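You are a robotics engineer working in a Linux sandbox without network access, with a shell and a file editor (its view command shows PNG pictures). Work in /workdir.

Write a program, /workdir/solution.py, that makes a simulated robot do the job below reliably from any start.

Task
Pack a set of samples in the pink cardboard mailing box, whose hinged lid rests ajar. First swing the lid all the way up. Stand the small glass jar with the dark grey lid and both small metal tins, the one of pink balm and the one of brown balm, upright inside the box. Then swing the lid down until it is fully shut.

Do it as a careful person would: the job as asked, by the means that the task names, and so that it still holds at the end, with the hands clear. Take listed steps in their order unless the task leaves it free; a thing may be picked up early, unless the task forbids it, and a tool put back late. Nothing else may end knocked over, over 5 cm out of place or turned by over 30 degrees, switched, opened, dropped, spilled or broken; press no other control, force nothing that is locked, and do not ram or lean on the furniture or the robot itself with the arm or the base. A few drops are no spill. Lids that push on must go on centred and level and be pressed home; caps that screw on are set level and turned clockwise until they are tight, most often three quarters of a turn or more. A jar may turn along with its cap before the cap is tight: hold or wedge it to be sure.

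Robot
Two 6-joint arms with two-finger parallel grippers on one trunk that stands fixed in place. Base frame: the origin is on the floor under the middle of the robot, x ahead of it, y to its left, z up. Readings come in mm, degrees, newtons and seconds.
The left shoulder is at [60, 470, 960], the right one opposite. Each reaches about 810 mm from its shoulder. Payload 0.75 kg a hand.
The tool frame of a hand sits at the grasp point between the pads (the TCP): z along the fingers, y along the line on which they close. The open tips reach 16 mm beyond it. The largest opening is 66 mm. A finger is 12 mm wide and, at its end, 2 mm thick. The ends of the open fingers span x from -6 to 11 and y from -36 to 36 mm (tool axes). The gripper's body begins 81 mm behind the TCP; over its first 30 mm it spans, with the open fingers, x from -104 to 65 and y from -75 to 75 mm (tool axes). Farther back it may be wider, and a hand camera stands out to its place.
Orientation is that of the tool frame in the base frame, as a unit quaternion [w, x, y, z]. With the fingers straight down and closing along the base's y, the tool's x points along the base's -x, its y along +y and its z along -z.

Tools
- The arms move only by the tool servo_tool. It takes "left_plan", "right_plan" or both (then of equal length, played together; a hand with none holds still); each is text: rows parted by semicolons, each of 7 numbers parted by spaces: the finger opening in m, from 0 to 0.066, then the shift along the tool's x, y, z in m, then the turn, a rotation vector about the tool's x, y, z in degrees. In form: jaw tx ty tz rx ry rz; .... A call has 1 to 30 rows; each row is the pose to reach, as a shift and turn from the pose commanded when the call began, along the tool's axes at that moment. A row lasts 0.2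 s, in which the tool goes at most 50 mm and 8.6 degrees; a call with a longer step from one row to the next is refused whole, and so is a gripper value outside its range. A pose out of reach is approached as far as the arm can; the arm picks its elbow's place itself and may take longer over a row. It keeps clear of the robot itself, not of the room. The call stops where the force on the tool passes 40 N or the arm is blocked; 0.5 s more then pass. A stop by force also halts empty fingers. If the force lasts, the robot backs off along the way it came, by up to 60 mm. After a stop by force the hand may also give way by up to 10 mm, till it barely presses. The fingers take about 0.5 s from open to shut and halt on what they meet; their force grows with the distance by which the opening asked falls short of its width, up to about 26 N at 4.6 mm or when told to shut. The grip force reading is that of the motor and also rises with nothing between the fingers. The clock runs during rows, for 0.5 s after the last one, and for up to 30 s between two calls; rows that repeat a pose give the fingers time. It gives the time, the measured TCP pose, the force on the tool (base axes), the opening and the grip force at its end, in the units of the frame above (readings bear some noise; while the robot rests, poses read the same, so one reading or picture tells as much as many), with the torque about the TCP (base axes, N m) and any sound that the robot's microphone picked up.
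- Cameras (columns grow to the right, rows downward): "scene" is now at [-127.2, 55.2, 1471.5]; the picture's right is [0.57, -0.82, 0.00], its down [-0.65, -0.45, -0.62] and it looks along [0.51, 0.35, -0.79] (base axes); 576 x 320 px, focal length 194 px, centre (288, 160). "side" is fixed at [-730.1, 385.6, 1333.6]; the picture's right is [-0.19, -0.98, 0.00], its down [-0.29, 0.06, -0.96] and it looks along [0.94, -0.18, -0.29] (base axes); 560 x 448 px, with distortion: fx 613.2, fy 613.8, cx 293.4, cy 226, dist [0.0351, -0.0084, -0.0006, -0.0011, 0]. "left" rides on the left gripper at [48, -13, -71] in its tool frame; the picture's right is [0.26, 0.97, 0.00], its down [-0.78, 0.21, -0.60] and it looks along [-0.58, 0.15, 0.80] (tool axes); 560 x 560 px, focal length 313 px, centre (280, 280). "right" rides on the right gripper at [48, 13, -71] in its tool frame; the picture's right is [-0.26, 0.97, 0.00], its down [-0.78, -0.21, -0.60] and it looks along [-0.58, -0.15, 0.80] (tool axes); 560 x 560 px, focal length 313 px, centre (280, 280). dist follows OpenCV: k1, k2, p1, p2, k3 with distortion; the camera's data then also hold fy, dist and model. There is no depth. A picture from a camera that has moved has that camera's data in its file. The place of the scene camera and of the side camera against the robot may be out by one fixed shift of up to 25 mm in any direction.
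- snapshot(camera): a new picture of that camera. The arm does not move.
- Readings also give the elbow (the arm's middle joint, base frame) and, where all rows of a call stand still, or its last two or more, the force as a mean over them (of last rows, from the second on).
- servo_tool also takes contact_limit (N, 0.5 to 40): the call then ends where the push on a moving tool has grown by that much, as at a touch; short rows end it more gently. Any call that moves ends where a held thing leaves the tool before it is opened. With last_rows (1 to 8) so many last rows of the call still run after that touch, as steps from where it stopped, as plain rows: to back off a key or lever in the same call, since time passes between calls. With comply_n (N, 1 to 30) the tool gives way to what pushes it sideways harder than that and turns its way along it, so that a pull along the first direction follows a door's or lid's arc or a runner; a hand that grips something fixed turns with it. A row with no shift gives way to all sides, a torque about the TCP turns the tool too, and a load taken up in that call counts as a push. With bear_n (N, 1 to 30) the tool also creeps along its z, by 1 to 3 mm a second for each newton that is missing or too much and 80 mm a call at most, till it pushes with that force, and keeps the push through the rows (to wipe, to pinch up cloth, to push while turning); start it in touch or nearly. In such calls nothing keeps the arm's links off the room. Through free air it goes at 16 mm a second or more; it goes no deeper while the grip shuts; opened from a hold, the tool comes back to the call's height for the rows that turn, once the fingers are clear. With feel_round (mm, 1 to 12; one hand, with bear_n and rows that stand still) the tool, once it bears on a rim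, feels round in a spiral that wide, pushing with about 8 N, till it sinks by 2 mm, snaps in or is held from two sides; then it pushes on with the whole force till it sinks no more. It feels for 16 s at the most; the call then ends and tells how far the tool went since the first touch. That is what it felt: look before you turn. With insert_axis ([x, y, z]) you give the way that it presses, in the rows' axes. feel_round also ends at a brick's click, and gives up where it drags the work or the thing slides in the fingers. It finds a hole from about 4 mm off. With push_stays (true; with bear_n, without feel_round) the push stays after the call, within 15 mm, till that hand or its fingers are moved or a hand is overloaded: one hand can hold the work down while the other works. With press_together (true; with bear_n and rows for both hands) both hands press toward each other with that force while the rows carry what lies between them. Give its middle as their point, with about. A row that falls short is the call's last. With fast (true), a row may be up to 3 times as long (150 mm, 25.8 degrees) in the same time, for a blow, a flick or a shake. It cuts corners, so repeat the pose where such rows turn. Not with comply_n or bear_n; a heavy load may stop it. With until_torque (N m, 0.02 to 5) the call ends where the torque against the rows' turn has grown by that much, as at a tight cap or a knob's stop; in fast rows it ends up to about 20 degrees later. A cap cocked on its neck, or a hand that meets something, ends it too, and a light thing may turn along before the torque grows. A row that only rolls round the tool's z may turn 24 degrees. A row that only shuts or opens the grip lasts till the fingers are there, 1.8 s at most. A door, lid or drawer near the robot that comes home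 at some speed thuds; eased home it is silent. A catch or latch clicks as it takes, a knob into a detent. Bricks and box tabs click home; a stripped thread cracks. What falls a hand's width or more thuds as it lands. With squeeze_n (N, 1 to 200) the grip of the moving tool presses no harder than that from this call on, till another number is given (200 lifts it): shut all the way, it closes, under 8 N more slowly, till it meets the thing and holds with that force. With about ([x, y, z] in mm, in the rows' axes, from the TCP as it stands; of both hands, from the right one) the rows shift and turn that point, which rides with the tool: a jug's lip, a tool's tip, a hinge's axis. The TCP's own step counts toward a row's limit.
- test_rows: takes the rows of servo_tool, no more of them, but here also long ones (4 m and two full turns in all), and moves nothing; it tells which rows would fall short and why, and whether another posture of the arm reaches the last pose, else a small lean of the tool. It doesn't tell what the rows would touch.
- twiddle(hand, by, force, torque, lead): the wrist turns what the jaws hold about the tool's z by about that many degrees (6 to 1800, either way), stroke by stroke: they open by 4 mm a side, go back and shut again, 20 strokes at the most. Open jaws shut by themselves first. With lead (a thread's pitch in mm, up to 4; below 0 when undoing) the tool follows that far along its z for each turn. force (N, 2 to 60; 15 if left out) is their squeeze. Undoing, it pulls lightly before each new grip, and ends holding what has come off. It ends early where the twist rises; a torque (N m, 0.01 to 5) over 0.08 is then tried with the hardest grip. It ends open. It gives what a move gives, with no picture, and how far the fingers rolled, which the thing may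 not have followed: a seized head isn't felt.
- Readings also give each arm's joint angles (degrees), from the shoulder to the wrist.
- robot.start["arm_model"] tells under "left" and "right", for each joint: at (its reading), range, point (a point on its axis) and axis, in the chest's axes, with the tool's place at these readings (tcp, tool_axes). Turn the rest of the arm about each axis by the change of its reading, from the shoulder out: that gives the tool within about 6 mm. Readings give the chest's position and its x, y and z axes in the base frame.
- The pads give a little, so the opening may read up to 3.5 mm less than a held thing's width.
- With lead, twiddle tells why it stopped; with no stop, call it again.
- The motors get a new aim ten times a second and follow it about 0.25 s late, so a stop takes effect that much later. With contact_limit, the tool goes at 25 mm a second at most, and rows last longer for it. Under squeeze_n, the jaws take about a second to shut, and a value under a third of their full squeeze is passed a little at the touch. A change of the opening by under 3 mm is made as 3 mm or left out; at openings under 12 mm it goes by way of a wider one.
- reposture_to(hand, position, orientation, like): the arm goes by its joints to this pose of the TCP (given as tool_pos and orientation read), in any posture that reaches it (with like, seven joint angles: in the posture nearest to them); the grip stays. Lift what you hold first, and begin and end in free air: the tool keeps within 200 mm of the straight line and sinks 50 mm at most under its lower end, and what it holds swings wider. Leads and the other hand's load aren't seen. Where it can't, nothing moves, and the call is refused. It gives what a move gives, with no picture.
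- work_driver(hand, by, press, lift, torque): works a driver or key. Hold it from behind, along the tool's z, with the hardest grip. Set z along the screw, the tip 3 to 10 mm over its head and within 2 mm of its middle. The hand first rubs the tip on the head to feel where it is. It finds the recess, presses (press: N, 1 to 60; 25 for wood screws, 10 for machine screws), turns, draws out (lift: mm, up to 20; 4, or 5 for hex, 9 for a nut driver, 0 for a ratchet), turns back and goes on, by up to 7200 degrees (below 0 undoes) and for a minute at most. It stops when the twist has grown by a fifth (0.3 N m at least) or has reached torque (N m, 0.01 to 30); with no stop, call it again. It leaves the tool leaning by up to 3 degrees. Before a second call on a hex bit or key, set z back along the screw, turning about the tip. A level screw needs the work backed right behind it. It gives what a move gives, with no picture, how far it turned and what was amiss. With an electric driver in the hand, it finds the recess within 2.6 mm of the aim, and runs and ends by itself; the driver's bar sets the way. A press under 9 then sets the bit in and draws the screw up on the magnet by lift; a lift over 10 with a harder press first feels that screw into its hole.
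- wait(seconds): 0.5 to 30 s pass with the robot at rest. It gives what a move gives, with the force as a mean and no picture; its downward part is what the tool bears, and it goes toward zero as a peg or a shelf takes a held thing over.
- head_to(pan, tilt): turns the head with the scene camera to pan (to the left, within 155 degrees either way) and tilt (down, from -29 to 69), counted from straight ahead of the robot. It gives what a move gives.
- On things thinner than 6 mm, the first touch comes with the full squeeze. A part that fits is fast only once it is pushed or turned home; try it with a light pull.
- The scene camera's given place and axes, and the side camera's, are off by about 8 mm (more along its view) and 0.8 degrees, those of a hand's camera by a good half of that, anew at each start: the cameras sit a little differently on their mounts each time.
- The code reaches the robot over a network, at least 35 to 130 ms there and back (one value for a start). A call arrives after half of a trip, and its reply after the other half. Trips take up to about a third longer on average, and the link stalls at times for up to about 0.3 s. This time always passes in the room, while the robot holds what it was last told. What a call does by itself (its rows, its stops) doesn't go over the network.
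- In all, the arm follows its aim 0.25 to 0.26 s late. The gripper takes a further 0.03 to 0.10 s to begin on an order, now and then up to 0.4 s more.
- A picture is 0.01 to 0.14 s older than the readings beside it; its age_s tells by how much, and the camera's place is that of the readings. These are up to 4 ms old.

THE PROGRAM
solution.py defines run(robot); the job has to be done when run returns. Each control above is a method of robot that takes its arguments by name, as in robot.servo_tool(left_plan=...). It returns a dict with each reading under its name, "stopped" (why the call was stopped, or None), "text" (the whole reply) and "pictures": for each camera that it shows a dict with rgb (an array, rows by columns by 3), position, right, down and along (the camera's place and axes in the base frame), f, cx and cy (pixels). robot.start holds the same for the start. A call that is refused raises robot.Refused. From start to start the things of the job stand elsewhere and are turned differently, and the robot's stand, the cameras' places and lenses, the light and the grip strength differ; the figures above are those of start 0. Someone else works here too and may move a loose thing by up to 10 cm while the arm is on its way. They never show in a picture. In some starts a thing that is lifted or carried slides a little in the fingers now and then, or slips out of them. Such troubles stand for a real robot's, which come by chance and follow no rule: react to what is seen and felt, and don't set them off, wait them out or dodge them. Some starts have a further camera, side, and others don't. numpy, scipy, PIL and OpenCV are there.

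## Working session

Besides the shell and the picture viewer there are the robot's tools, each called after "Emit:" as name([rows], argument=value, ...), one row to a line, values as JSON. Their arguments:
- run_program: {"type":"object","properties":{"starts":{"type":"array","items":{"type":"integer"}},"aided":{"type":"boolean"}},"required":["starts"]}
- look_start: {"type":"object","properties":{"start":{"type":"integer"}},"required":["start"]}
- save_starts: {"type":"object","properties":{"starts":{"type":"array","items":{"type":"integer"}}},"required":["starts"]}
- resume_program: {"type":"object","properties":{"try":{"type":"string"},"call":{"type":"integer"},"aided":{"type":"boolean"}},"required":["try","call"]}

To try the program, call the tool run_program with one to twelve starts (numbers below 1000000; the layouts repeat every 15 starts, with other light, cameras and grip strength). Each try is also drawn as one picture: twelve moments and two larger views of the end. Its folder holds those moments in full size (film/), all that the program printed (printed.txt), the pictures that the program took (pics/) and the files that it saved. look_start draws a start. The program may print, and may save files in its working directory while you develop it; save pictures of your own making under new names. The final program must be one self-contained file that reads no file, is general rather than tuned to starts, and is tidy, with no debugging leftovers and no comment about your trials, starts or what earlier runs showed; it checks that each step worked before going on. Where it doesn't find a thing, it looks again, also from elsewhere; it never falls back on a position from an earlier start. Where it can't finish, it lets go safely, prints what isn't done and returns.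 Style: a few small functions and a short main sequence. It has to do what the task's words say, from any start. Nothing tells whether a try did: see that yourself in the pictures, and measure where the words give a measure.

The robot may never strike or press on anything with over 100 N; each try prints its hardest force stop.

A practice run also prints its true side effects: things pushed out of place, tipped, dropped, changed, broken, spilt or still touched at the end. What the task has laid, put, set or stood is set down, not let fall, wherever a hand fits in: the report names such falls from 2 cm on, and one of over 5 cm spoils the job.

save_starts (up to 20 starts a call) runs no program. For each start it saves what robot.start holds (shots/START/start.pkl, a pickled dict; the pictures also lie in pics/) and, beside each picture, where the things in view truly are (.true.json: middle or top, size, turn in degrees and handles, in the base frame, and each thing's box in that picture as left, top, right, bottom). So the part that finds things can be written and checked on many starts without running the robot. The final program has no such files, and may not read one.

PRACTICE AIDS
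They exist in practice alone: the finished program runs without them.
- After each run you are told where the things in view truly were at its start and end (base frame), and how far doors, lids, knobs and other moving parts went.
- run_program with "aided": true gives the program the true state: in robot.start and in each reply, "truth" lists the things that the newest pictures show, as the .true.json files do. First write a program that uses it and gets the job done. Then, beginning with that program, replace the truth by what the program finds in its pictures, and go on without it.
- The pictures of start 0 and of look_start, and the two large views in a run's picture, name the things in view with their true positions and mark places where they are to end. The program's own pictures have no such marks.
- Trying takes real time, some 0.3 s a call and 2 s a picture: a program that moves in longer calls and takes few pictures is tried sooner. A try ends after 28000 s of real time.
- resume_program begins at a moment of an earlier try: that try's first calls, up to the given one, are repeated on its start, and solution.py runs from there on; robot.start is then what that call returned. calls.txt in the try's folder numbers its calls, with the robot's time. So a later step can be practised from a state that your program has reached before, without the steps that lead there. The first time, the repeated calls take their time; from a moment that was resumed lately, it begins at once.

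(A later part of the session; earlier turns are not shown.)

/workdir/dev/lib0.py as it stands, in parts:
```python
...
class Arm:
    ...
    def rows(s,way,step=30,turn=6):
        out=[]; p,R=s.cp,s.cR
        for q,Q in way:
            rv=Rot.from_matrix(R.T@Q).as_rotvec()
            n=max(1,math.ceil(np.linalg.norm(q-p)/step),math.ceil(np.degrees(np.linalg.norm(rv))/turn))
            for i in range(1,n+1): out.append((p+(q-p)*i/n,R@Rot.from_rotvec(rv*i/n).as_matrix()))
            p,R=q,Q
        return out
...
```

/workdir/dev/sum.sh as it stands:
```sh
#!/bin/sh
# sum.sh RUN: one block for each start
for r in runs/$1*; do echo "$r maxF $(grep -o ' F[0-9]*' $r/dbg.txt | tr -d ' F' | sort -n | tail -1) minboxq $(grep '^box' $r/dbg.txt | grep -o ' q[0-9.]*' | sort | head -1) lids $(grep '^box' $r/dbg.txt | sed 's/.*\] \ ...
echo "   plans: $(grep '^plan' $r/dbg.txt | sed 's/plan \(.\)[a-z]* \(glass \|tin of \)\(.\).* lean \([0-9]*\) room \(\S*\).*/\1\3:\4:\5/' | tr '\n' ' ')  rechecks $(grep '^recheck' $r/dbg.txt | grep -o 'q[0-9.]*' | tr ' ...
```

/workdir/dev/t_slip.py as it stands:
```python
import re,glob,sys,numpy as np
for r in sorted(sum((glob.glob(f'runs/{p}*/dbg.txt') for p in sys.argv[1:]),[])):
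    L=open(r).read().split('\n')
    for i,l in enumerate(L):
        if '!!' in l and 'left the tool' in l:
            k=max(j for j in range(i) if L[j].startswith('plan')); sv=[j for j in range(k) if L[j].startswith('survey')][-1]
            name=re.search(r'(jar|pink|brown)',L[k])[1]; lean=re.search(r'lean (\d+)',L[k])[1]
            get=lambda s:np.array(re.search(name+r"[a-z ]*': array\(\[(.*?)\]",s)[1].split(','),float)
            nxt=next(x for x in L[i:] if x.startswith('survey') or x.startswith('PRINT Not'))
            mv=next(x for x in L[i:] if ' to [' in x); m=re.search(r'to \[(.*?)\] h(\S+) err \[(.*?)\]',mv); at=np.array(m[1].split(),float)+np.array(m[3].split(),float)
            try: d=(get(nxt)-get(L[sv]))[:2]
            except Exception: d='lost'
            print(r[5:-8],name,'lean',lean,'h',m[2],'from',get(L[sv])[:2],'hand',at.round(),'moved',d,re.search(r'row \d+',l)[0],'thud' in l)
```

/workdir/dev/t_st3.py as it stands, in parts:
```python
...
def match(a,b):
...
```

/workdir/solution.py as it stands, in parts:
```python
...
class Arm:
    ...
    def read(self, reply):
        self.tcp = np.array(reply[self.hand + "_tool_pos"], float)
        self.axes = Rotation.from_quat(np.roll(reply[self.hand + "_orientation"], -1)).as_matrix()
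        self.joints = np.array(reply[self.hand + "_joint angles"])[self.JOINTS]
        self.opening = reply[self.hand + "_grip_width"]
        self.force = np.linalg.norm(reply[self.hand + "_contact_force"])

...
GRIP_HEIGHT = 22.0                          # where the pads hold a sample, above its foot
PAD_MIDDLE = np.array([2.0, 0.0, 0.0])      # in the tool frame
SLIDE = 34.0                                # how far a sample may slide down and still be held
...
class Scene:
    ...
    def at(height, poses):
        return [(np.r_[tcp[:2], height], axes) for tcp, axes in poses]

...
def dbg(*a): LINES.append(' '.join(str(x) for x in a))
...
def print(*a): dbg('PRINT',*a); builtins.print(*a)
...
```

Emit:
run_program(starts=[302,304,305])

```text
start 302: the program ran to its end; ended at 236 s after 168 calls; force stops 0; side effects: none; picture: runs/027_start302/film.png
truly, at the start (base frame, mm): pink mailer lid middle [453.0, 330.0, 847.0], turned to 29.3 degrees (shut 0.0, open 130.0); sample jar middle [410.0, 110.0, 774.0], turned -90.0 degrees; pink mailer inside top [450.0, 330.0, 753.0], turned -90.0 degrees; balm tin middle [392.0, -5.0, 771.0], turned 64.0 degrees; balm tin middle [427.0, 170.0, 771.0], turned 92.0 degrees; glass cleaner spray trigger middle [480.0, -253.0, 975.0], turned to -0.0 degrees (shut 0.0, open 20.0); glass cleaner spray middle [480.0, -290.0, 885.0], turned -90.0 degrees; card reader middle [530.0, -460.0, 761.0], turned -78.0 degrees; pink mailer middle [450.0, 330.0, 780.0], turned -90.0 degrees; airbrush compressor vent valve middle [693.0, -150.0, 939.0], turned to 0.0 degrees (shut 0.0, open 90.0)
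truly, at the end (base frame, mm): pink mailer lid middle [436.0, 328.0, 812.0], turned to -0.0 degrees (shut 0.0, open 130.0); sample jar middle [434.0, 385.0, 777.0], turned -69.0 degrees; pink mailer inside top [442.0, 328.0, 753.0], turned -89.0 degrees; balm tin middle [446.0, 327.0, 774.0], turned 62.0 degrees; balm tin middle [451.0, 262.0, 774.0], turned 90.0 degrees; lid middle [434.0, 385.0, 798.0], turned -69.0 degrees; pink mailer middle [442.0, 328.0, 780.0], turned -89.0 degrees; eye shadow palette lid middle [606.0, 546.0, 805.0], turned to 105.0 degrees (shut 0.0, open 125.0); eye shadow palette middle [550.0, 540.0, 756.0], turned -84.0 degrees; glass cleaner spray trigger middle [480.0, -253.0, 975.0], turned to -0.0 degrees (shut 0.0, open 20.0); lip gloss middle [530.0, 690.0, 802.0], turned -90.0 degrees; lip gloss middle [500.0, 730.0, 802.0], turned -90.0 degrees; glass cleaner spray middle [480.0, -290.0, 885.0], turned -90.0 degrees; lip gloss middle [530.0, 770.0, 802.0], turned -90.0 degrees; bulb mirror middle [790.0, 470.0, 985.0], turned -90.0 degrees; card reader middle [530.0, -460.0, 761.0], turned -78.0 degrees
truly, parts that move: pink mailer lid turns from 0 (shut) to 130 (open) degrees: 29.3 at the start, -0 to 130 on the way, -0 at the end; glass cleaner spray trigger turns from 0 (shut) to 20 (open) degrees: -0 at the start, -0 to -0 on the way, -0 at the end; airbrush compressor vent valve turns from 0 (shut) to 90 (open) degrees: 0 at the start, 0 to 0 on the way, 0 at the end; eye shadow palette lid turns from 0 (shut) to 125 (open) degrees: 105 at the start, 105 to 105 on the way, 105 at the end; bulb mirror power switch slides from 0 (shut) to 18 (open) mm: 0 at the start, 0 to 0 on the way, 0 at the end; airbrush air slider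 slides from 0 (shut) to 18 (open) mm: 0 at the start, 0 to 0 on the way, 0 at the end; airbrush compressor power switch slides from 0 (shut) to 18 (open) mm: 0 at the start, 0 to 0 on the way, 0 at the end; mirror table blushers drawer slides from 0 (shut) to 330 (open) mm: 0 at the start, 0 to 0 on the way, 0 at the end
Done: the samples stand in the box and its lid is shut.

start 304: the program ran to its end; ended at 356 s after 269 calls; force stops 0; side effects: none; picture: runs/027_start304/film.png
truly, at the start (base frame, mm): pink mailer lid middle [353.0, 380.0, 847.0], turned to 29.3 degrees (shut 0.0, open 130.0); sample jar middle [310.0, 160.0, 774.0], turned -90.0 degrees; pink mailer inside top [350.0, 380.0, 753.0], turned -90.0 degrees; balm tin middle [310.0, 20.0, 771.0], turned -90.0 degrees; balm tin middle [292.0, 231.0, 771.0], turned 128.0 degrees; glass cleaner spray trigger middle [380.0, -203.0, 975.0], turned to -0.0 degrees (shut 0.0, open 20.0); airbrush air slider middle [454.0, 67.0, 864.0], slid to 0.0 (shut 0.0, open 18.0); airbrush middle [421.0, 75.0, 814.0], turned -120.0 degrees; lid middle [310.0, 160.0, 795.0], turned -90.0 degrees; airbrush compressor power switch middle [546.0, -61.0, 898.0], slid to 0.0 (shut 0.0, open 18.0); air hose middle [421.0, -39.0, 763.0]; glass cleaner spray middle [380.0, -240.0, 885.0], turned -90.0 degrees; airbrush holder middle [430.0, 70.0, 767.0], turned -120.0 degrees; airbrush compressor vent valve middle [593.0, -100.0, 939.0], turned to 0.0 degrees (shut 0.0, open 90.0); pink mailer middle [350.0, 380.0, 780.0], turned -90.0 degrees; eye shadow palette lid middle [506.0, 596.0, 805.0], turned to 105.0 degrees (shut 0.0, open 125.0)
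truly, at the end (base frame, mm): pink mailer lid middle [335.0, 379.0, 812.0], turned to -0.0 degrees (shut 0.0, open 130.0); sample jar middle [340.0, 435.0, 777.0], turned -97.0 degrees; pink mailer inside top [341.0, 379.0, 753.0], turned -90.0 degrees; balm tin middle [347.0, 376.0, 774.0], turned -130.0 degrees; balm tin middle [344.0, 318.0, 774.0], turned 135.0 degrees; lid middle [340.0, 435.0, 798.0], turned -97.0 degrees; pink mailer middle [341.0, 379.0, 780.0], turned -90.0 degrees; eye shadow palette lid middle [506.0, 596.0, 805.0], turned to 105.0 degrees (shut 0.0, open 125.0); eye shadow palette middle [450.0, 590.0, 756.0], turned -84.0 degrees; glass cleaner spray trigger middle [380.0, -203.0, 975.0], turned to -0.0 degrees (shut 0.0, open 20.0); lip gloss middle [430.0, 740.0, 802.0], turned -90.0 degrees; lip gloss middle [400.0, 780.0, 802.0], turned -90.0 degrees; glass cleaner spray middle [380.0, -240.0, 885.0], turned -90.0 degrees; card reader middle [430.0, -410.0, 761.0], turned -78.0 degrees; lip gloss middle [430.0, 820.0, 802.0], turned -90.0 degrees; bulb mirror middle [690.0, 520.0, 985.0], turned -90.0 degrees
truly, parts that move: pink mailer lid turns from 0 (shut) to 130 (open) degrees: 29.3 at the start, -0 to 130 on the way, -0 at the end; glass cleaner spray trigger turns from 0 (shut) to 20 (open) degrees: -0 at the start, -0 to -0 on the way, -0 at the end; airbrush air slider slides from 0 (shut) to 18 (open) mm: 0 at the start, 0 to 0 on the way, 0 at the end; airbrush compressor power switch slides from 0 (shut) to 18 (open) mm: 0 at the start, 0 to 0 on the way, 0 at the end; airbrush compressor vent valve turns from 0 (shut) to 90 (open) degrees: 0 at the start, 0 to 0 on the way, 0 at the end; eye shadow palette lid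 turns from 0 (shut) to 125 (open) degrees: 105 at the start, 105 to 105 on the way, 105 at the end; mirror table blushers drawer slides from 0 (shut) to 330 (open) mm: 0 at the start, 0 to 0 on the way, 0 at the end
Trying again: the left arm was stopped: stopped in row 7 (left hand): the held thing left the tool; the commanded pose is now the measured one
Trying again: the left arm was stopped: stopped in row 11 (left hand): the held thing left the tool; the commanded pose is now the measured one
Done: the samples stand in the box and its lid is shut.

start 305: the program ran to its end; ended at 258 s after 176 calls; force stops 0; side effects: none; picture: runs/027_start305/film.png
truly, at the start (base frame, mm): pink mailer lid middle [403.0, 330.0, 847.0], turned to 29.3 degrees (shut 0.0, open 130.0); sample jar middle [360.0, 110.0, 774.0], turned -90.0 degrees; pink mailer inside top [400.0, 330.0, 753.0], turned -90.0 degrees; balm tin middle [346.0, -13.0, 771.0], turned 103.0 degrees; balm tin middle [469.0, 188.0, 771.0], turned 164.0 degrees; glass cleaner spray trigger middle [430.0, -253.0, 975.0], turned to -0.0 degrees (shut 0.0, open 20.0); glass cleaner spray middle [430.0, -290.0, 885.0], turned -90.0 degrees; card reader middle [480.0, -460.0, 761.0], turned -78.0 degrees; pink mailer middle [400.0, 330.0, 780.0], turned -90.0 degrees; airbrush compressor vent valve middle [643.0, -150.0, 939.0], turned to 0.0 degrees (shut 0.0, open 90.0); eye shadow palette lid middle [556.0, 546.0, 805.0], turned to 105.0 degrees (shut 0.0, open 125.0); eye shadow palette middle [500.0, 540.0, 756.0], turned -84.0 degrees; lid middle [360.0, 110.0, 795.0], turned -90.0 degrees; card reader charger middle [730.0, -450.0, 768.0], turned -90.0 degrees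; airbrush compressor power switch middle [596.0, -111.0, 898.0], slid to 0.0 (shut 0.0, open 18.0)
truly, at the end (base frame, mm): pink mailer lid middle [401.0, 328.0, 812.0], turned to -0.0 degrees (shut 0.0, open 130.0); sample jar middle [402.0, 382.0, 777.0], turned -90.0 degrees; balm tin middle [405.0, 323.0, 774.0], turned 119.0 degrees; balm tin middle [409.0, 267.0, 774.0], turned -16.0 degrees; lid middle [402.0, 382.0, 798.0], turned -90.0 degrees; pink mailer middle [407.0, 328.0, 780.0], turned -90.0 degrees; eye shadow palette lid middle [556.0, 546.0, 805.0], turned to 105.0 degrees (shut 0.0, open 125.0); eye shadow palette middle [500.0, 540.0, 756.0], turned -84.0 degrees; glass cleaner spray trigger middle [430.0, -253.0, 975.0], turned to -0.0 degrees (shut 0.0, open 20.0); lip gloss middle [480.0, 690.0, 802.0], turned -90.0 degrees; glass cleaner spray middle [430.0, -290.0, 885.0], turned -90.0 degrees; lip gloss middle [450.0, 730.0, 802.0], turned -90.0 degrees; bulb mirror middle [740.0, 470.0, 985.0], turned -90.0 degrees; lip gloss middle [480.0, 770.0, 802.0], turned -90.0 degrees; bulb mirror power switch middle [666.0, 619.0, 800.0], slid to 0.0 (shut 0.0, open 18.0); card reader middle [480.0, -460.0, 761.0], turned -78.0 degrees
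truly, parts that move: pink mailer lid turns from 0 (shut) to 130 (open) degrees: 29.3 at the start, -0 to 130 on the way, -0 at the end; glass cleaner spray trigger turns from 0 (shut) to 20 (open) degrees: -0 at the start, -0 to -0 on the way, -0 at the end; airbrush compressor vent valve turns from 0 (shut) to 90 (open) degrees: 0 at the start, 0 to 0 on the way, 0 at the end; eye shadow palette lid turns from 0 (shut) to 125 (open) degrees: 105 at the start, 105 to 105 on the way, 105 at the end; airbrush compressor power switch slides from 0 (shut) to 18 (open) mm: 0 at the start, 0 to 0 on the way, 0 at the end; bulb mirror power switch slides from 0 (shut) to 18 (open) mm: 0 at the start, 0 to 0 on the way, 0 at the end; airbrush air slider slides from 0 (shut) to 18 (open) mm: 0 at the start, 0 to 0 on the way, 0 at the end; mirror table blushers drawer slides from 0 (shut) to 330 (open) mm: 0 at the start, 0 to 0 on the way, 0 at the end
Done: the samples stand in the box and its lid is shut.
```

```bash
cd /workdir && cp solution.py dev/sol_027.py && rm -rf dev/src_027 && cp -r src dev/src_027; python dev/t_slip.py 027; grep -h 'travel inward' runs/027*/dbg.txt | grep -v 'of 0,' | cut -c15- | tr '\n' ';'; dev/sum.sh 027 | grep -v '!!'
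```

```text
027_start304 jar lean 0 h -88 from [311. 170.] hand [321. 162. 849.] moved [ 2. -3.] row 7 False
027_start304 pink lean 0 h -104 from [313.  25.] hand [321.  24. 873.] moved [15. 61.] row 11 False
12 of 12, height 877;22 of 32, height 877;0 of -8, height 877;11 of 11, height 877;9 of 9, height 877;10 of 10, height 885;0 of -4, height 885;24 of 24, height 885;11 of 11, height 885;13 of 23, height 885;0 of -92, height 901;runs/027_start302 maxF 26 minboxq  q0.97 lids 29.5 130.8 131.1 130.6 130.7 130.3 0.0 
   plans: lj:0:25 lp:15:27 lb:0:29   rechecks q0.85 q1.00 q0.87 q1.00  0 none
runs/027_start304 maxF 32 minboxq  q0.97 lids 29.8 130.5 130.5 130.7 130.5 130.8 130.9 130.6 0.2 
   plans: lj:0:32 lj:0:34 lp:0:29 lp:15:25 lb:0:28   rechecks q0.90 q0.97 q0.89 q0.97  0 none
runs/027_start305 maxF 29 minboxq  q0.89 lids 29.1 131.1 130.6 131.5 130.8 130.5 0.2 
   plans: lj:0:26 lp:8:26 lb:15:21   rechecks q0.76 q0.98 q0.96 q0.98  0 none
```

```bash
cd /workdir && python - <<'E'
s=open('dev/t_slip.py').read()
s=s.replace("""            print(r[5:-8],name,'lean',lean,'h',m[2],'from',get(L[sv])[:2],'hand',at.round(),'moved',d,re.search(r'row \\d+',l)[0],'thud' in l)""",
"""            k2=max(j for j in range(i) if L[j].startswith('pick 24')); m2=re.search(r'to \\[(.*?)\\] h(\\S+) err \\[(.*?)\\]',L[[j for j in range(k2,i) if ' to [' in L[j]][0]]); p0=np.array(m2[1].split(),float)+np.array(m2[3].split(),float)
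            h=np.radians(float(m[2])); rel='lost' if isinstance(d,str) else (np.array([[-np.cos(h),-np.sin(h)],[-np.sin(h),np.cos(h)]])@(d-(at-p0)[:2])).round()
            print(r[5:-8],name,'lean',lean,'h',m[2],'rise %.0f'%(at-p0)[2],'tool xy',rel,'thud'*('thud' in l))""")
open('dev/t_slip.py','w').write(s)
E
python dev/t_slip.py 024 025 027; sed -i 's/PAD_MIDDLE = np.array(\[2.0, 0.0, 0.0\])/PAD_MIDDLE = np.array([-1.5, 0.0, 0.0])/' solution.py; grep -n '^PAD_MIDDLE' solution.py
```

```text
024_start228 jar lean 0 h -86 rise 85 tool xy [-1. -1.] 
024_start228 brown lean 0 h -85 rise 103 tool xy [-8. -4.] 
025_start108 pink lean 0 h -85 rise 93 tool xy [1. 0.] 
025_start6 pink lean 35 h -27 rise 45 tool xy [-13.   5.] 
025_start6 brown lean 15 h 93 rise 108 tool xy [-1. 21.] 
025_start6 brown lean 15 h 93 rise 90 tool xy [18. 13.] 
025_start6 brown lean 0 h -87 rise 100 tool xy [19. -2.] 
025_start8 jar lean 0 h -104 rise 93 tool xy [ 9. -1.] 
025_start8 pink lean 25 h -74 rise 43 tool xy [-29. -26.] 
027_start304 jar lean 0 h -88 rise 77 tool xy [-2. -8.] 
027_start304 pink lean 0 h -104 rise 101 tool xy [60. -9.] 
577:PAD_MIDDLE = np.array([-1.5, 0.0, 0.0])      # in the tool frame
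```

Emit:
run_program(starts=[304,228,8,6,108], aided=true)

```text
start 304: the program ran to its end; ended at 259 s after 187 calls; force stops 0; side effects: none; picture: runs/028_start304/film.png
truly, at the start (base frame, mm): pink mailer lid middle [353.0, 380.0, 847.0], turned to 29.3 degrees (shut 0.0, open 130.0); sample jar middle [310.0, 160.0, 774.0], turned -90.0 degrees; pink mailer inside top [350.0, 380.0, 753.0], turned -90.0 degrees; balm tin middle [310.0, 20.0, 771.0], turned -90.0 degrees; balm tin middle [292.0, 231.0, 771.0], turned 128.0 degrees; glass cleaner spray trigger middle [380.0, -203.0, 975.0], turned to -0.0 degrees (shut 0.0, open 20.0); airbrush air slider middle [454.0, 67.0, 864.0], slid to 0.0 (shut 0.0, open 18.0); airbrush middle [421.0, 75.0, 814.0], turned -120.0 degrees; lid middle [310.0, 160.0, 795.0], turned -90.0 degrees; airbrush compressor power switch middle [546.0, -61.0, 898.0], slid to 0.0 (shut 0.0, open 18.0); air hose middle [421.0, -39.0, 763.0]; glass cleaner spray middle [380.0, -240.0, 885.0], turned -90.0 degrees; airbrush holder middle [430.0, 70.0, 767.0], turned -120.0 degrees; airbrush compressor vent valve middle [593.0, -100.0, 939.0], turned to 0.0 degrees (shut 0.0, open 90.0); pink mailer middle [350.0, 380.0, 780.0], turned -90.0 degrees; eye shadow palette lid middle [506.0, 596.0, 805.0], turned to 105.0 degrees (shut 0.0, open 125.0)
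truly, at the end (base frame, mm): pink mailer lid middle [347.0, 378.0, 812.0], turned to -0.0 degrees (shut 0.0, open 130.0); sample jar middle [352.0, 432.0, 777.0], turned -91.0 degrees; pink mailer inside top [353.0, 378.0, 753.0], turned -90.0 degrees; balm tin middle [356.0, 377.0, 774.0], turned -70.0 degrees; balm tin middle [351.0, 313.0, 774.0], turned 128.0 degrees; lid middle [352.0, 432.0, 798.0], turned -91.0 degrees; pink mailer middle [353.0, 378.0, 780.0], turned -90.0 degrees; eye shadow palette lid middle [506.0, 596.0, 805.0], turned to 105.0 degrees (shut 0.0, open 125.0); eye shadow palette middle [450.0, 590.0, 756.0], turned -84.0 degrees; glass cleaner spray trigger middle [380.0, -203.0, 975.0], turned to -0.0 degrees (shut 0.0, open 20.0); lip gloss middle [430.0, 740.0, 802.0], turned -90.0 degrees; lip gloss middle [400.0, 780.0, 802.0], turned -90.0 degrees; glass cleaner spray middle [380.0, -240.0, 885.0], turned -90.0 degrees; card reader middle [430.0, -410.0, 761.0], turned -78.0 degrees; bulb mirror middle [690.0, 520.0, 985.0], turned -90.0 degrees; lip gloss middle [430.0, 820.0, 802.0], turned -90.0 degrees
truly, parts that move: pink mailer lid turns from 0 (shut) to 130 (open) degrees: 29.3 at the start, -0 to 130 on the way, -0 at the end; glass cleaner spray trigger turns from 0 (shut) to 20 (open) degrees: -0 at the start, -0 to -0 on the way, -0 at the end; airbrush air slider slides from 0 (shut) to 18 (open) mm: 0 at the start, 0 to 0 on the way, 0 at the end; airbrush compressor power switch slides from 0 (shut) to 18 (open) mm: 0 at the start, 0 to 0 on the way, 0 at the end; airbrush compressor vent valve turns from 0 (shut) to 90 (open) degrees: 0 at the start, 0 to 0 on the way, 0 at the end; eye shadow palette lid turns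 from 0 (shut) to 125 (open) degrees: 105 at the start, 105 to 105 on the way, 105 at the end; mirror table blushers drawer slides from 0 (shut) to 330 (open) mm: 0 at the start, 0 to 0 on the way, 0 at the end
Done: the samples stand in the box and its lid is shut.

start 228: the program ran to its end; ended at 356 s after 251 calls; force stops 0; side effects: none; picture: runs/028_start228/film.png
truly, at the start (base frame, mm): pink mailer lid middle [353.0, 330.0, 847.0], turned to 29.3 degrees (shut 0.0, open 130.0); sample jar middle [310.0, 110.0, 774.0], turned -90.0 degrees; pink mailer inside top [350.0, 330.0, 753.0], turned -90.0 degrees; balm tin middle [303.0, -160.0, 771.0], turned -17.0 degrees; balm tin middle [310.0, 182.0, 771.0], turned 83.0 degrees; glass cleaner spray trigger middle [380.0, -253.0, 975.0], turned to -0.0 degrees (shut 0.0, open 20.0); glass cleaner spray middle [380.0, -290.0, 885.0], turned -90.0 degrees; card reader middle [430.0, -460.0, 761.0], turned -78.0 degrees; airbrush compressor vent valve middle [593.0, -150.0, 939.0], turned to 0.0 degrees (shut 0.0, open 90.0); card reader charger middle [680.0, -450.0, 768.0], turned -90.0 degrees; airbrush compressor power switch middle [546.0, -111.0, 898.0], slid to 0.0 (shut 0.0, open 18.0); eye shadow palette lid middle [506.0, 546.0, 805.0], turned to 105.0 degrees (shut 0.0, open 125.0); pink mailer middle [350.0, 330.0, 780.0], turned -90.0 degrees; airbrush compressor middle [620.0, -150.0, 840.0], turned -90.0 degrees; lip gloss middle [430.0, 690.0, 802.0], turned -90.0 degrees; eye shadow palette middle [450.0, 540.0, 756.0], turned -84.0 degrees
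truly, at the end (base frame, mm): pink mailer lid middle [342.0, 326.0, 812.0], turned to -0.0 degrees (shut 0.0, open 130.0); sample jar middle [351.0, 383.0, 777.0], turned -93.0 degrees; balm tin middle [354.0, 324.0, 774.0], turned 85.0 degrees; balm tin middle [357.0, 263.0, 774.0], turned 80.0 degrees; lid middle [351.0, 383.0, 798.0], turned -93.0 degrees; glass cleaner spray trigger middle [380.0, -253.0, 975.0], turned to -0.0 degrees (shut 0.0, open 20.0); pink mailer middle [348.0, 326.0, 780.0], turned -89.0 degrees; eye shadow palette lid middle [506.0, 546.0, 805.0], turned to 105.0 degrees (shut 0.0, open 125.0); eye shadow palette middle [450.0, 540.0, 756.0], turned -84.0 degrees; glass cleaner spray middle [380.0, -290.0, 885.0], turned -90.0 degrees; lip gloss middle [430.0, 690.0, 802.0], turned -90.0 degrees; lip gloss middle [400.0, 730.0, 802.0], turned -90.0 degrees; card reader middle [430.0, -460.0, 761.0], turned -78.0 degrees; bulb mirror middle [690.0, 470.0, 985.0], turned -90.0 degrees; lip gloss middle [430.0, 770.0, 802.0], turned -90.0 degrees; microfibre cloth middle [535.0, 167.0, 753.0], its own corners [[462.0, 246.0, 754.0], [458.0, 99.0, 753.0], [605.0, 91.0, 755.0], [609.0, 238.0, 754.0]], 100% lying open
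truly, parts that move: pink mailer lid turns from 0 (shut) to 130 (open) degrees: 29.3 at the start, -0 to 130 on the way, -0 at the end; glass cleaner spray trigger turns from 0 (shut) to 20 (open) degrees: -0 at the start, -0 to -0 on the way, -0 at the end; airbrush compressor vent valve turns from 0 (shut) to 90 (open) degrees: 0 at the start, 0 to 0 on the way, 0 at the end; airbrush compressor power switch slides from 0 (shut) to 18 (open) mm: 0 at the start, 0 to 0 on the way, 0 at the end; eye shadow palette lid turns from 0 (shut) to 125 (open) degrees: 105 at the start, 105 to 105 on the way, 105 at the end; bulb mirror power switch slides from 0 (shut) to 18 (open) mm: 0 at the start, 0 to 0 on the way, 0 at the end; airbrush air slider slides from 0 (shut) to 18 (open) mm: 0 at the start, 0 to 0 on the way, 0 at the end; mirror table blushers drawer slides from 0 (shut) to 330 (open) mm: 0 at the start, 0 to 0 on the way, 0 at the end
Trying again: the tin of brown balm is not where it was
Done: the samples stand in the box and its lid is shut.

start 8: the program ran to its end; ended at 301 s after 221 calls; force stops 0; side effects: none; picture: runs/028_start8/film.png
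truly, at the start (base frame, mm): pink mailer lid middle [403.0, 330.0, 847.0], turned to 29.3 degrees (shut 0.0, open 130.0); sample jar middle [360.0, 110.0, 774.0], turned -90.0 degrees; pink mailer inside top [400.0, 330.0, 753.0], turned -90.0 degrees; balm tin middle [367.0, -54.0, 771.0], turned 166.0 degrees; balm tin middle [442.0, 151.0, 771.0], turned -166.0 degrees; glass cleaner spray trigger middle [430.0, -253.0, 975.0], turned to -0.0 degrees (shut 0.0, open 20.0); glass cleaner spray middle [430.0, -290.0, 885.0], turned -90.0 degrees; card reader middle [480.0, -460.0, 761.0], turned -78.0 degrees; pink mailer middle [400.0, 330.0, 780.0], turned -90.0 degrees; eye shadow palette lid middle [556.0, 546.0, 805.0], turned to 105.0 degrees (shut 0.0, open 125.0); lid middle [360.0, 110.0, 795.0], turned -90.0 degrees; eye shadow palette middle [500.0, 540.0, 756.0], turned -84.0 degrees; airbrush compressor vent valve middle [643.0, -150.0, 939.0], turned to 0.0 degrees (shut 0.0, open 90.0); card reader charger middle [730.0, -450.0, 768.0], turned -90.0 degrees; airbrush compressor power switch middle [596.0, -111.0, 898.0], slid to 0.0 (shut 0.0, open 18.0); lip gloss middle [480.0, 690.0, 802.0], turned -90.0 degrees
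truly, at the end (base frame, mm): pink mailer lid middle [408.0, 329.0, 812.0], turned to -0.0 degrees (shut 0.0, open 130.0); sample jar middle [416.0, 386.0, 777.0], turned -64.0 degrees; balm tin middle [415.0, 324.0, 774.0], turned -146.0 degrees; balm tin middle [418.0, 263.0, 774.0], turned -148.0 degrees; lid middle [416.0, 386.0, 798.0], turned -64.0 degrees; eye shadow palette lid middle [556.0, 546.0, 805.0], turned to 105.0 degrees (shut 0.0, open 125.0); pink mailer middle [414.0, 329.0, 780.0], turned -89.0 degrees; eye shadow palette middle [500.0, 540.0, 756.0], turned -84.0 degrees; glass cleaner spray trigger middle [430.0, -253.0, 975.0], turned to -0.0 degrees (shut 0.0, open 20.0); lip gloss middle [480.0, 690.0, 802.0], turned -90.0 degrees; lip gloss middle [450.0, 730.0, 802.0], turned -90.0 degrees; glass cleaner spray middle [430.0, -290.0, 885.0], turned -90.0 degrees; bulb mirror middle [740.0, 470.0, 985.0], turned -90.0 degrees; lip gloss middle [480.0, 770.0, 802.0], turned -90.0 degrees; card reader middle [480.0, -460.0, 761.0], turned -78.0 degrees; microfibre cloth middle [585.0, 167.0, 753.0], its own corners [[512.0, 246.0, 754.0], [508.0, 99.0, 753.0], [655.0, 91.0, 755.0], [659.0, 238.0, 754.0]], 100% lying open
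truly, parts that move: pink mailer lid turns from 0 (shut) to 130 (open) degrees: 29.3 at the start, -0 to 130 on the way, -0 at the end; glass cleaner spray trigger turns from 0 (shut) to 20 (open) degrees: -0 at the start, -0 to -0 on the way, -0 at the end; eye shadow palette lid turns from 0 (shut) to 125 (open) degrees: 105 at the start, 105 to 105 on the way, 105 at the end; airbrush compressor vent valve turns from 0 (shut) to 90 (open) degrees: 0 at the start, 0 to 0 on the way, 0 at the end; airbrush compressor power switch slides from 0 (shut) to 18 (open) mm: 0 at the start, 0 to 0 on the way, 0 at the end; bulb mirror power switch slides from 0 (shut) to 18 (open) mm: 0 at the start, 0 to 0 on the way, 0 at the end; airbrush air slider slides from 0 (shut) to 18 (open) mm: 0 at the start, 0 to 0 on the way, 0 at the end; mirror table blushers drawer slides from 0 (shut) to 330 (open) mm: 0 at the start, 0 to 0 on the way, 0 at the end
Done: the samples stand in the box and its lid is shut.

start 6: the program ran to its end; ended at 312 s after 214 calls; force stops 0; side effects: none; picture: runs/028_start6/film.png
truly, at the start (base frame, mm): pink mailer lid middle [403.0, 330.0, 847.0], turned to 29.3 degrees (shut 0.0, open 130.0); sample jar middle [360.0, 110.0, 774.0], turned -90.0 degrees; pink mailer inside top [400.0, 330.0, 753.0], turned -90.0 degrees; balm tin middle [356.0, -103.0, 771.0], turned 154.0 degrees; balm tin middle [448.0, 192.0, 771.0], turned -180.0 degrees; glass cleaner spray trigger middle [430.0, -253.0, 975.0], turned to -0.0 degrees (shut 0.0, open 20.0); glass cleaner spray middle [430.0, -290.0, 885.0], turned -90.0 degrees; card reader middle [480.0, -460.0, 761.0], turned -78.0 degrees; pink mailer middle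 [400.0, 330.0, 780.0], turned -90.0 degrees; airbrush compressor vent valve middle [643.0, -150.0, 939.0], turned to 0.0 degrees (shut 0.0, open 90.0); card reader charger middle [730.0, -450.0, 768.0], turned -90.0 degrees; airbrush compressor power switch middle [596.0, -111.0, 898.0], slid to 0.0 (shut 0.0, open 18.0); lid middle [360.0, 110.0, 795.0], turned -90.0 degrees
truly, at the end (base frame, mm): pink mailer lid middle [401.0, 328.0, 812.0], turned to -0.0 degrees (shut 0.0, open 130.0); sample jar middle [402.0, 381.0, 777.0], turned -90.0 degrees; balm tin middle [406.0, 323.0, 774.0], turned 169.0 degrees; balm tin middle [413.0, 265.0, 774.0], turned -6.0 degrees; lid middle [402.0, 381.0, 798.0], turned -90.0 degrees; pink mailer middle [407.0, 328.0, 780.0], turned -89.0 degrees; eye shadow palette lid middle [556.0, 546.0, 805.0], turned to 105.0 degrees (shut 0.0, open 125.0); eye shadow palette middle [500.0, 540.0, 756.0], turned -84.0 degrees; glass cleaner spray trigger middle [430.0, -253.0, 975.0], turned to -0.0 degrees (shut 0.0, open 20.0); lip gloss middle [480.0, 690.0, 802.0], turned -90.0 degrees; lip gloss middle [450.0, 730.0, 802.0], turned -90.0 degrees; glass cleaner spray middle [430.0, -290.0, 885.0], turned -90.0 degrees; bulb mirror middle [740.0, 470.0, 985.0], turned -90.0 degrees; lip gloss middle [480.0, 770.0, 802.0], turned -90.0 degrees; card reader middle [480.0, -460.0, 761.0], turned -78.0 degrees; microfibre cloth middle [585.0, 167.0, 753.0], its own corners [[512.0, 246.0, 754.0], [508.0, 99.0, 753.0], [655.0, 91.0, 755.0], [659.0, 238.0, 754.0]], 100% lying open
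truly, parts that move: pink mailer lid turns from 0 (shut) to 130 (open) degrees: 29.3 at the start, -0 to 130 on the way, -0 at the end; glass cleaner spray trigger turns from 0 (shut) to 20 (open) degrees: -0 at the start, -0 to -0 on the way, -0 at the end; airbrush compressor vent valve turns from 0 (shut) to 90 (open) degrees: 0 at the start, 0 to 0 on the way, 0 at the end; airbrush compressor power switch slides from 0 (shut) to 18 (open) mm: 0 at the start, 0 to 0 on the way, 0 at the end; eye shadow palette lid turns from 0 (shut) to 125 (open) degrees: 105 at the start, 105 to 105 on the way, 105 at the end; bulb mirror power switch slides from 0 (shut) to 18 (open) mm: 0 at the start, 0 to 0 on the way, 0 at the end; airbrush air slider slides from 0 (shut) to 18 (open) mm: 0 at the start, 0 to 0 on the way, 0 at the end; mirror table blushers drawer slides from 0 (shut) to 330 (open) mm: 0 at the start, 0 to 0 on the way, 0 at the end
Trying again: the left arm was stopped: stopped in row 9 (left hand): the held thing left the tool; the commanded pose is now the measured one
Done: the samples stand in the box and its lid is shut.

start 108: the program ran to its end; ended at 335 s after 223 calls; force stops 0; side effects: none; picture: runs/028_start108/film.png
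truly, at the start (base frame, mm): pink mailer lid middle [353.0, 330.0, 847.0], turned to 29.3 degrees (shut 0.0, open 130.0); sample jar middle [310.0, 110.0, 774.0], turned -90.0 degrees; pink mailer inside top [350.0, 330.0, 753.0], turned -90.0 degrees; balm tin middle [303.0, -160.0, 771.0], turned -17.0 degrees; balm tin middle [310.0, 182.0, 771.0], turned 83.0 degrees; glass cleaner spray trigger middle [380.0, -253.0, 975.0], turned to -0.0 degrees (shut 0.0, open 20.0); glass cleaner spray middle [380.0, -290.0, 885.0], turned -90.0 degrees; card reader middle [430.0, -460.0, 761.0], turned -78.0 degrees; pink mailer middle [350.0, 330.0, 780.0], turned -90.0 degrees; airbrush compressor vent valve middle [593.0, -150.0, 939.0], turned to 0.0 degrees (shut 0.0, open 90.0); card reader charger middle [680.0, -450.0, 768.0], turned -90.0 degrees; lid middle [310.0, 110.0, 795.0], turned -90.0 degrees; airbrush compressor power switch middle [546.0, -111.0, 898.0], slid to 0.0 (shut 0.0, open 18.0); eye shadow palette lid middle [506.0, 546.0, 805.0], turned to 105.0 degrees (shut 0.0, open 125.0); eye shadow palette middle [450.0, 540.0, 756.0], turned -84.0 degrees; airbrush compressor middle [620.0, -150.0, 840.0], turned -90.0 degrees
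truly, at the end (base frame, mm): pink mailer lid middle [339.0, 326.0, 812.0], turned to -0.0 degrees (shut 0.0, open 130.0); sample jar middle [348.0, 381.0, 777.0], turned -85.0 degrees; balm tin middle [353.0, 323.0, 774.0], turned 81.0 degrees; balm tin middle [357.0, 267.0, 774.0], turned -98.0 degrees; lid middle [348.0, 381.0, 798.0], turned -85.0 degrees; glass cleaner spray trigger middle [380.0, -253.0, 975.0], turned to -0.0 degrees (shut 0.0, open 20.0); pink mailer middle [345.0, 326.0, 780.0], turned -89.0 degrees; eye shadow palette lid middle [506.0, 546.0, 805.0], turned to 105.0 degrees (shut 0.0, open 125.0); eye shadow palette middle [450.0, 540.0, 756.0], turned -84.0 degrees; glass cleaner spray middle [380.0, -290.0, 885.0], turned -90.0 degrees; lip gloss middle [430.0, 690.0, 802.0], turned -90.0 degrees; lip gloss middle [400.0, 730.0, 802.0], turned -90.0 degrees; card reader middle [430.0, -460.0, 761.0], turned -78.0 degrees; bulb mirror middle [690.0, 470.0, 985.0], turned -90.0 degrees; lip gloss middle [430.0, 770.0, 802.0], turned -90.0 degrees; bulb mirror power switch middle [616.0, 619.0, 800.0], slid to 0.0 (shut 0.0, open 18.0)
truly, parts that move: pink mailer lid turns from 0 (shut) to 130 (open) degrees: 29.3 at the start, -0 to 130 on the way, -0 at the end; glass cleaner spray trigger turns from 0 (shut) to 20 (open) degrees: -0 at the start, -0 to -0 on the way, -0 at the end; airbrush compressor vent valve turns from 0 (shut) to 90 (open) degrees: 0 at the start, 0 to 0 on the way, 0 at the end; airbrush compressor power switch slides from 0 (shut) to 18 (open) mm: 0 at the start, 0 to 0 on the way, 0 at the end; eye shadow palette lid turns from 0 (shut) to 125 (open) degrees: 105 at the start, 105 to 105 on the way, 105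 at the end; airbrush air slider slides from 0 (shut) to 18 (open) mm: 0 at the start, 0 to 0 on the way, 0 at the end; bulb mirror power switch slides from 0 (shut) to 18 (open) mm: 0 at the start, 0 to 0 on the way, 0 at the end; mirror table blushers drawer slides from 0 (shut) to 330 (open) mm: 0 at the start, 0 to 0 on the way, 0 at the end
Done: the samples stand in the box and its lid is shut.
```

```bash
cd /workdir && python dev/t_slip.py 028; cat > dev/t_slide.py <<'E'
import glob,re,sys,numpy as np
pat=re.compile(r'#(\d+) (\w) to \[(.*?)\] h(\S+) err \[(.*?)\] \S+ w ([\d.]+)')
for f in sorted(sum((glob.glob(f'runs/{p}*/dbg.txt') for p in sys.argv[1:]),[])):
    L=open(f).read().split('\n'); out=[]; rows=[]
    for l in L:
        m=pat.search(l)
        if m: rows.append(('m',np.array(m.group(3).split(),float)+np.array(m.group(5).split(),float),float(m.group(6))))
        elif l.startswith('pick 24'): rows.append(('p',))
        elif l.startswith('plan'):
            m=re.match(r'plan (?:left |right )?(.*) lean (\d+)',l)
            if m: rows.append(('n',m.group(1).split()[-2][0]+m.group(2)))
        elif 'left the tool' in l and '!!' in l: rows.append(('x',))
    for i,r in enumerate(rows):
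        if r[0]=='n': name=r[1]
        if r[0]=='p' and rows[i+1][0]=='m':
            z0=rows[i+1][1][2]; j=i+2
            while j<len(rows) and rows[j][0]=='m' and 30<rows[j][2]<52.5: j+=1
            if j<len(rows) and rows[j][0]=='x': out.append(name+':OUT')
            elif j>i+3: out.append('%s:%.0f(w%.1f)'%(name,rows[j-1][1][2]-z0,rows[i+2][2]))
    print(f[5:-8],*out)
E
python dev/t_slide.py 025 027 028
```

```text
028_start6 pink lean 35 h -28 rise 51 tool xy [-20. -75.] 
025_start108 g0:-3(w50.0) p35:6(w40.7) p0:OUT p0:-5(w40.3) b0:-3(w40.3)
025_start112 g0:0(w51.3) p35:-8(w40.5) p0:-3(w40.0) b15:-3(w41.6)
025_start135 g0:-5(w50.9) p25:-10(w41.3) p15:-7(w40.5) b0:-6(w40.7)
025_start211 g8:-6(w49.9) p8:-14(w41.3) b8:-1(w41.3)
025_start6 g0:-1(w50.7) p35:OUT p35:1(w40.6) p0:-4(w40.0) b15:OUT b15:OUT b0:OUT b15:-3(w40.0)
025_start8 g0:OUT g0:-5(w51.3) p25:OUT p0:-7(w41.2) b0:-4(w40.5)
027_start302 g0:1(w49.8) p15:-0(w41.3) b0:-3(w41.3)
027_start304 g0:OUT g0:2(w50.0) p0:OUT p15:-3(w40.4) b0:-5(w41.0)
027_start305 g0:0(w51.4) p8:-8(w41.3) b15:-4(w40.2)
028_start108 g0:-3(w49.7) p35:9(w41.0) p0:-5(w40.0) b8:-5(w40.3)
028_start228 g0:1(w50.6) p35:11(w40.9) p0:-3(w40.2) b0:-3(w40.2)
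028_start304 g0:0(w50.2) p0:-5(w40.3) b0:-4(w39.8)
028_start6 g0:2(w49.8) p35:OUT p15:-1(w41.2) b15:-5(w40.9)
028_start8 g0:-3(w50.1) p25:10(w41.6) p0:-5(w40.9) b0:-5(w40.0)
```

```bash
cd /workdir && cat > dev/t_slide2.py <<'E'
import glob,re,sys,numpy as np
pat=re.compile(r'#(\d+) (\w) to \[(.*?)\] h(\S+) err \[(.*?)\] \S+ w ([\d.]+)')
for f in sorted(sum((glob.glob(f'runs/{p}*/dbg.txt') for p in sys.argv[1:]),[])):
    out=[]; cur=None; last=None
    for l in open(f):
        t=re.search(r'TRUE (tin\d|sample jar|one) \[(.*?)\] \S+ (\S+)',l); m=pat.search(l)
        if t: last=(np.array(t[2].split(),float),t[3])
        if l.startswith('pick 24'): cur=[]; out.append(cur); last=None
        if m and cur is not None:
            p=np.array(m[3].split(),float)+np.array(m[5].split(),float)
            if 30<float(m[6])<52.5 and last is not None and np.linalg.norm((last[0]-p)[:2])<25: cur.append((p[2]-last[0][2],float(last[1])))
            last=None
    print(f[5:-8],*['%.0f..%.0f/t%.0f'%(min(d for d,_ in c),max(d for d,_ in c),max(t for _,t in c)) if c else '-' for c in out])
E
python dev/t_slide2.py 024 025 028
```

```text
024_start211 5..6/t4 3..8/t3 5..7/t1
024_start228 - -6..-4/t3 -5..10/t5 -2..-0/t2 - -6..-0/t2
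024_start3 -4..-3/t3 -5..7/t5 -5..1/t3 -3..4/t3
025_start108 -4..-2/t3 -2..10/t5 - -1..2/t2 -1..-0/t2
025_start112 -3..-2/t1 -3..6/t3 -1..1/t1 -2..4/t2
025_start135 -2..-0/t2 -6..5/t5 0..8/t1 -4..2/t1
025_start211 2..3/t1 -5..10/t3 8..10/t1
025_start6 -5..-4/t2 52..52/t0 0..2/t3 -1..1/t2 - - - -3..-0/t1
025_start8 - -2..1/t2 4..4/t1 -6..4/t2 -5..3/t1
028_start108 -8..-3/t3 -5..8/t5 0..1/t2 -5..2/t6
028_start228 -5..-4/t2 -5..7/t6 -2..-0/t3 -5..-2/t3
028_start304 -5..-1/t2 2..29/t2 0..1/t2
028_start6 -5..-4/t2 -1..-1/t1 -4..1/t1 -0..1/t2
028_start8 -5..2/t1 2..3/t2 -6..1/t1 -5..1/t2
```

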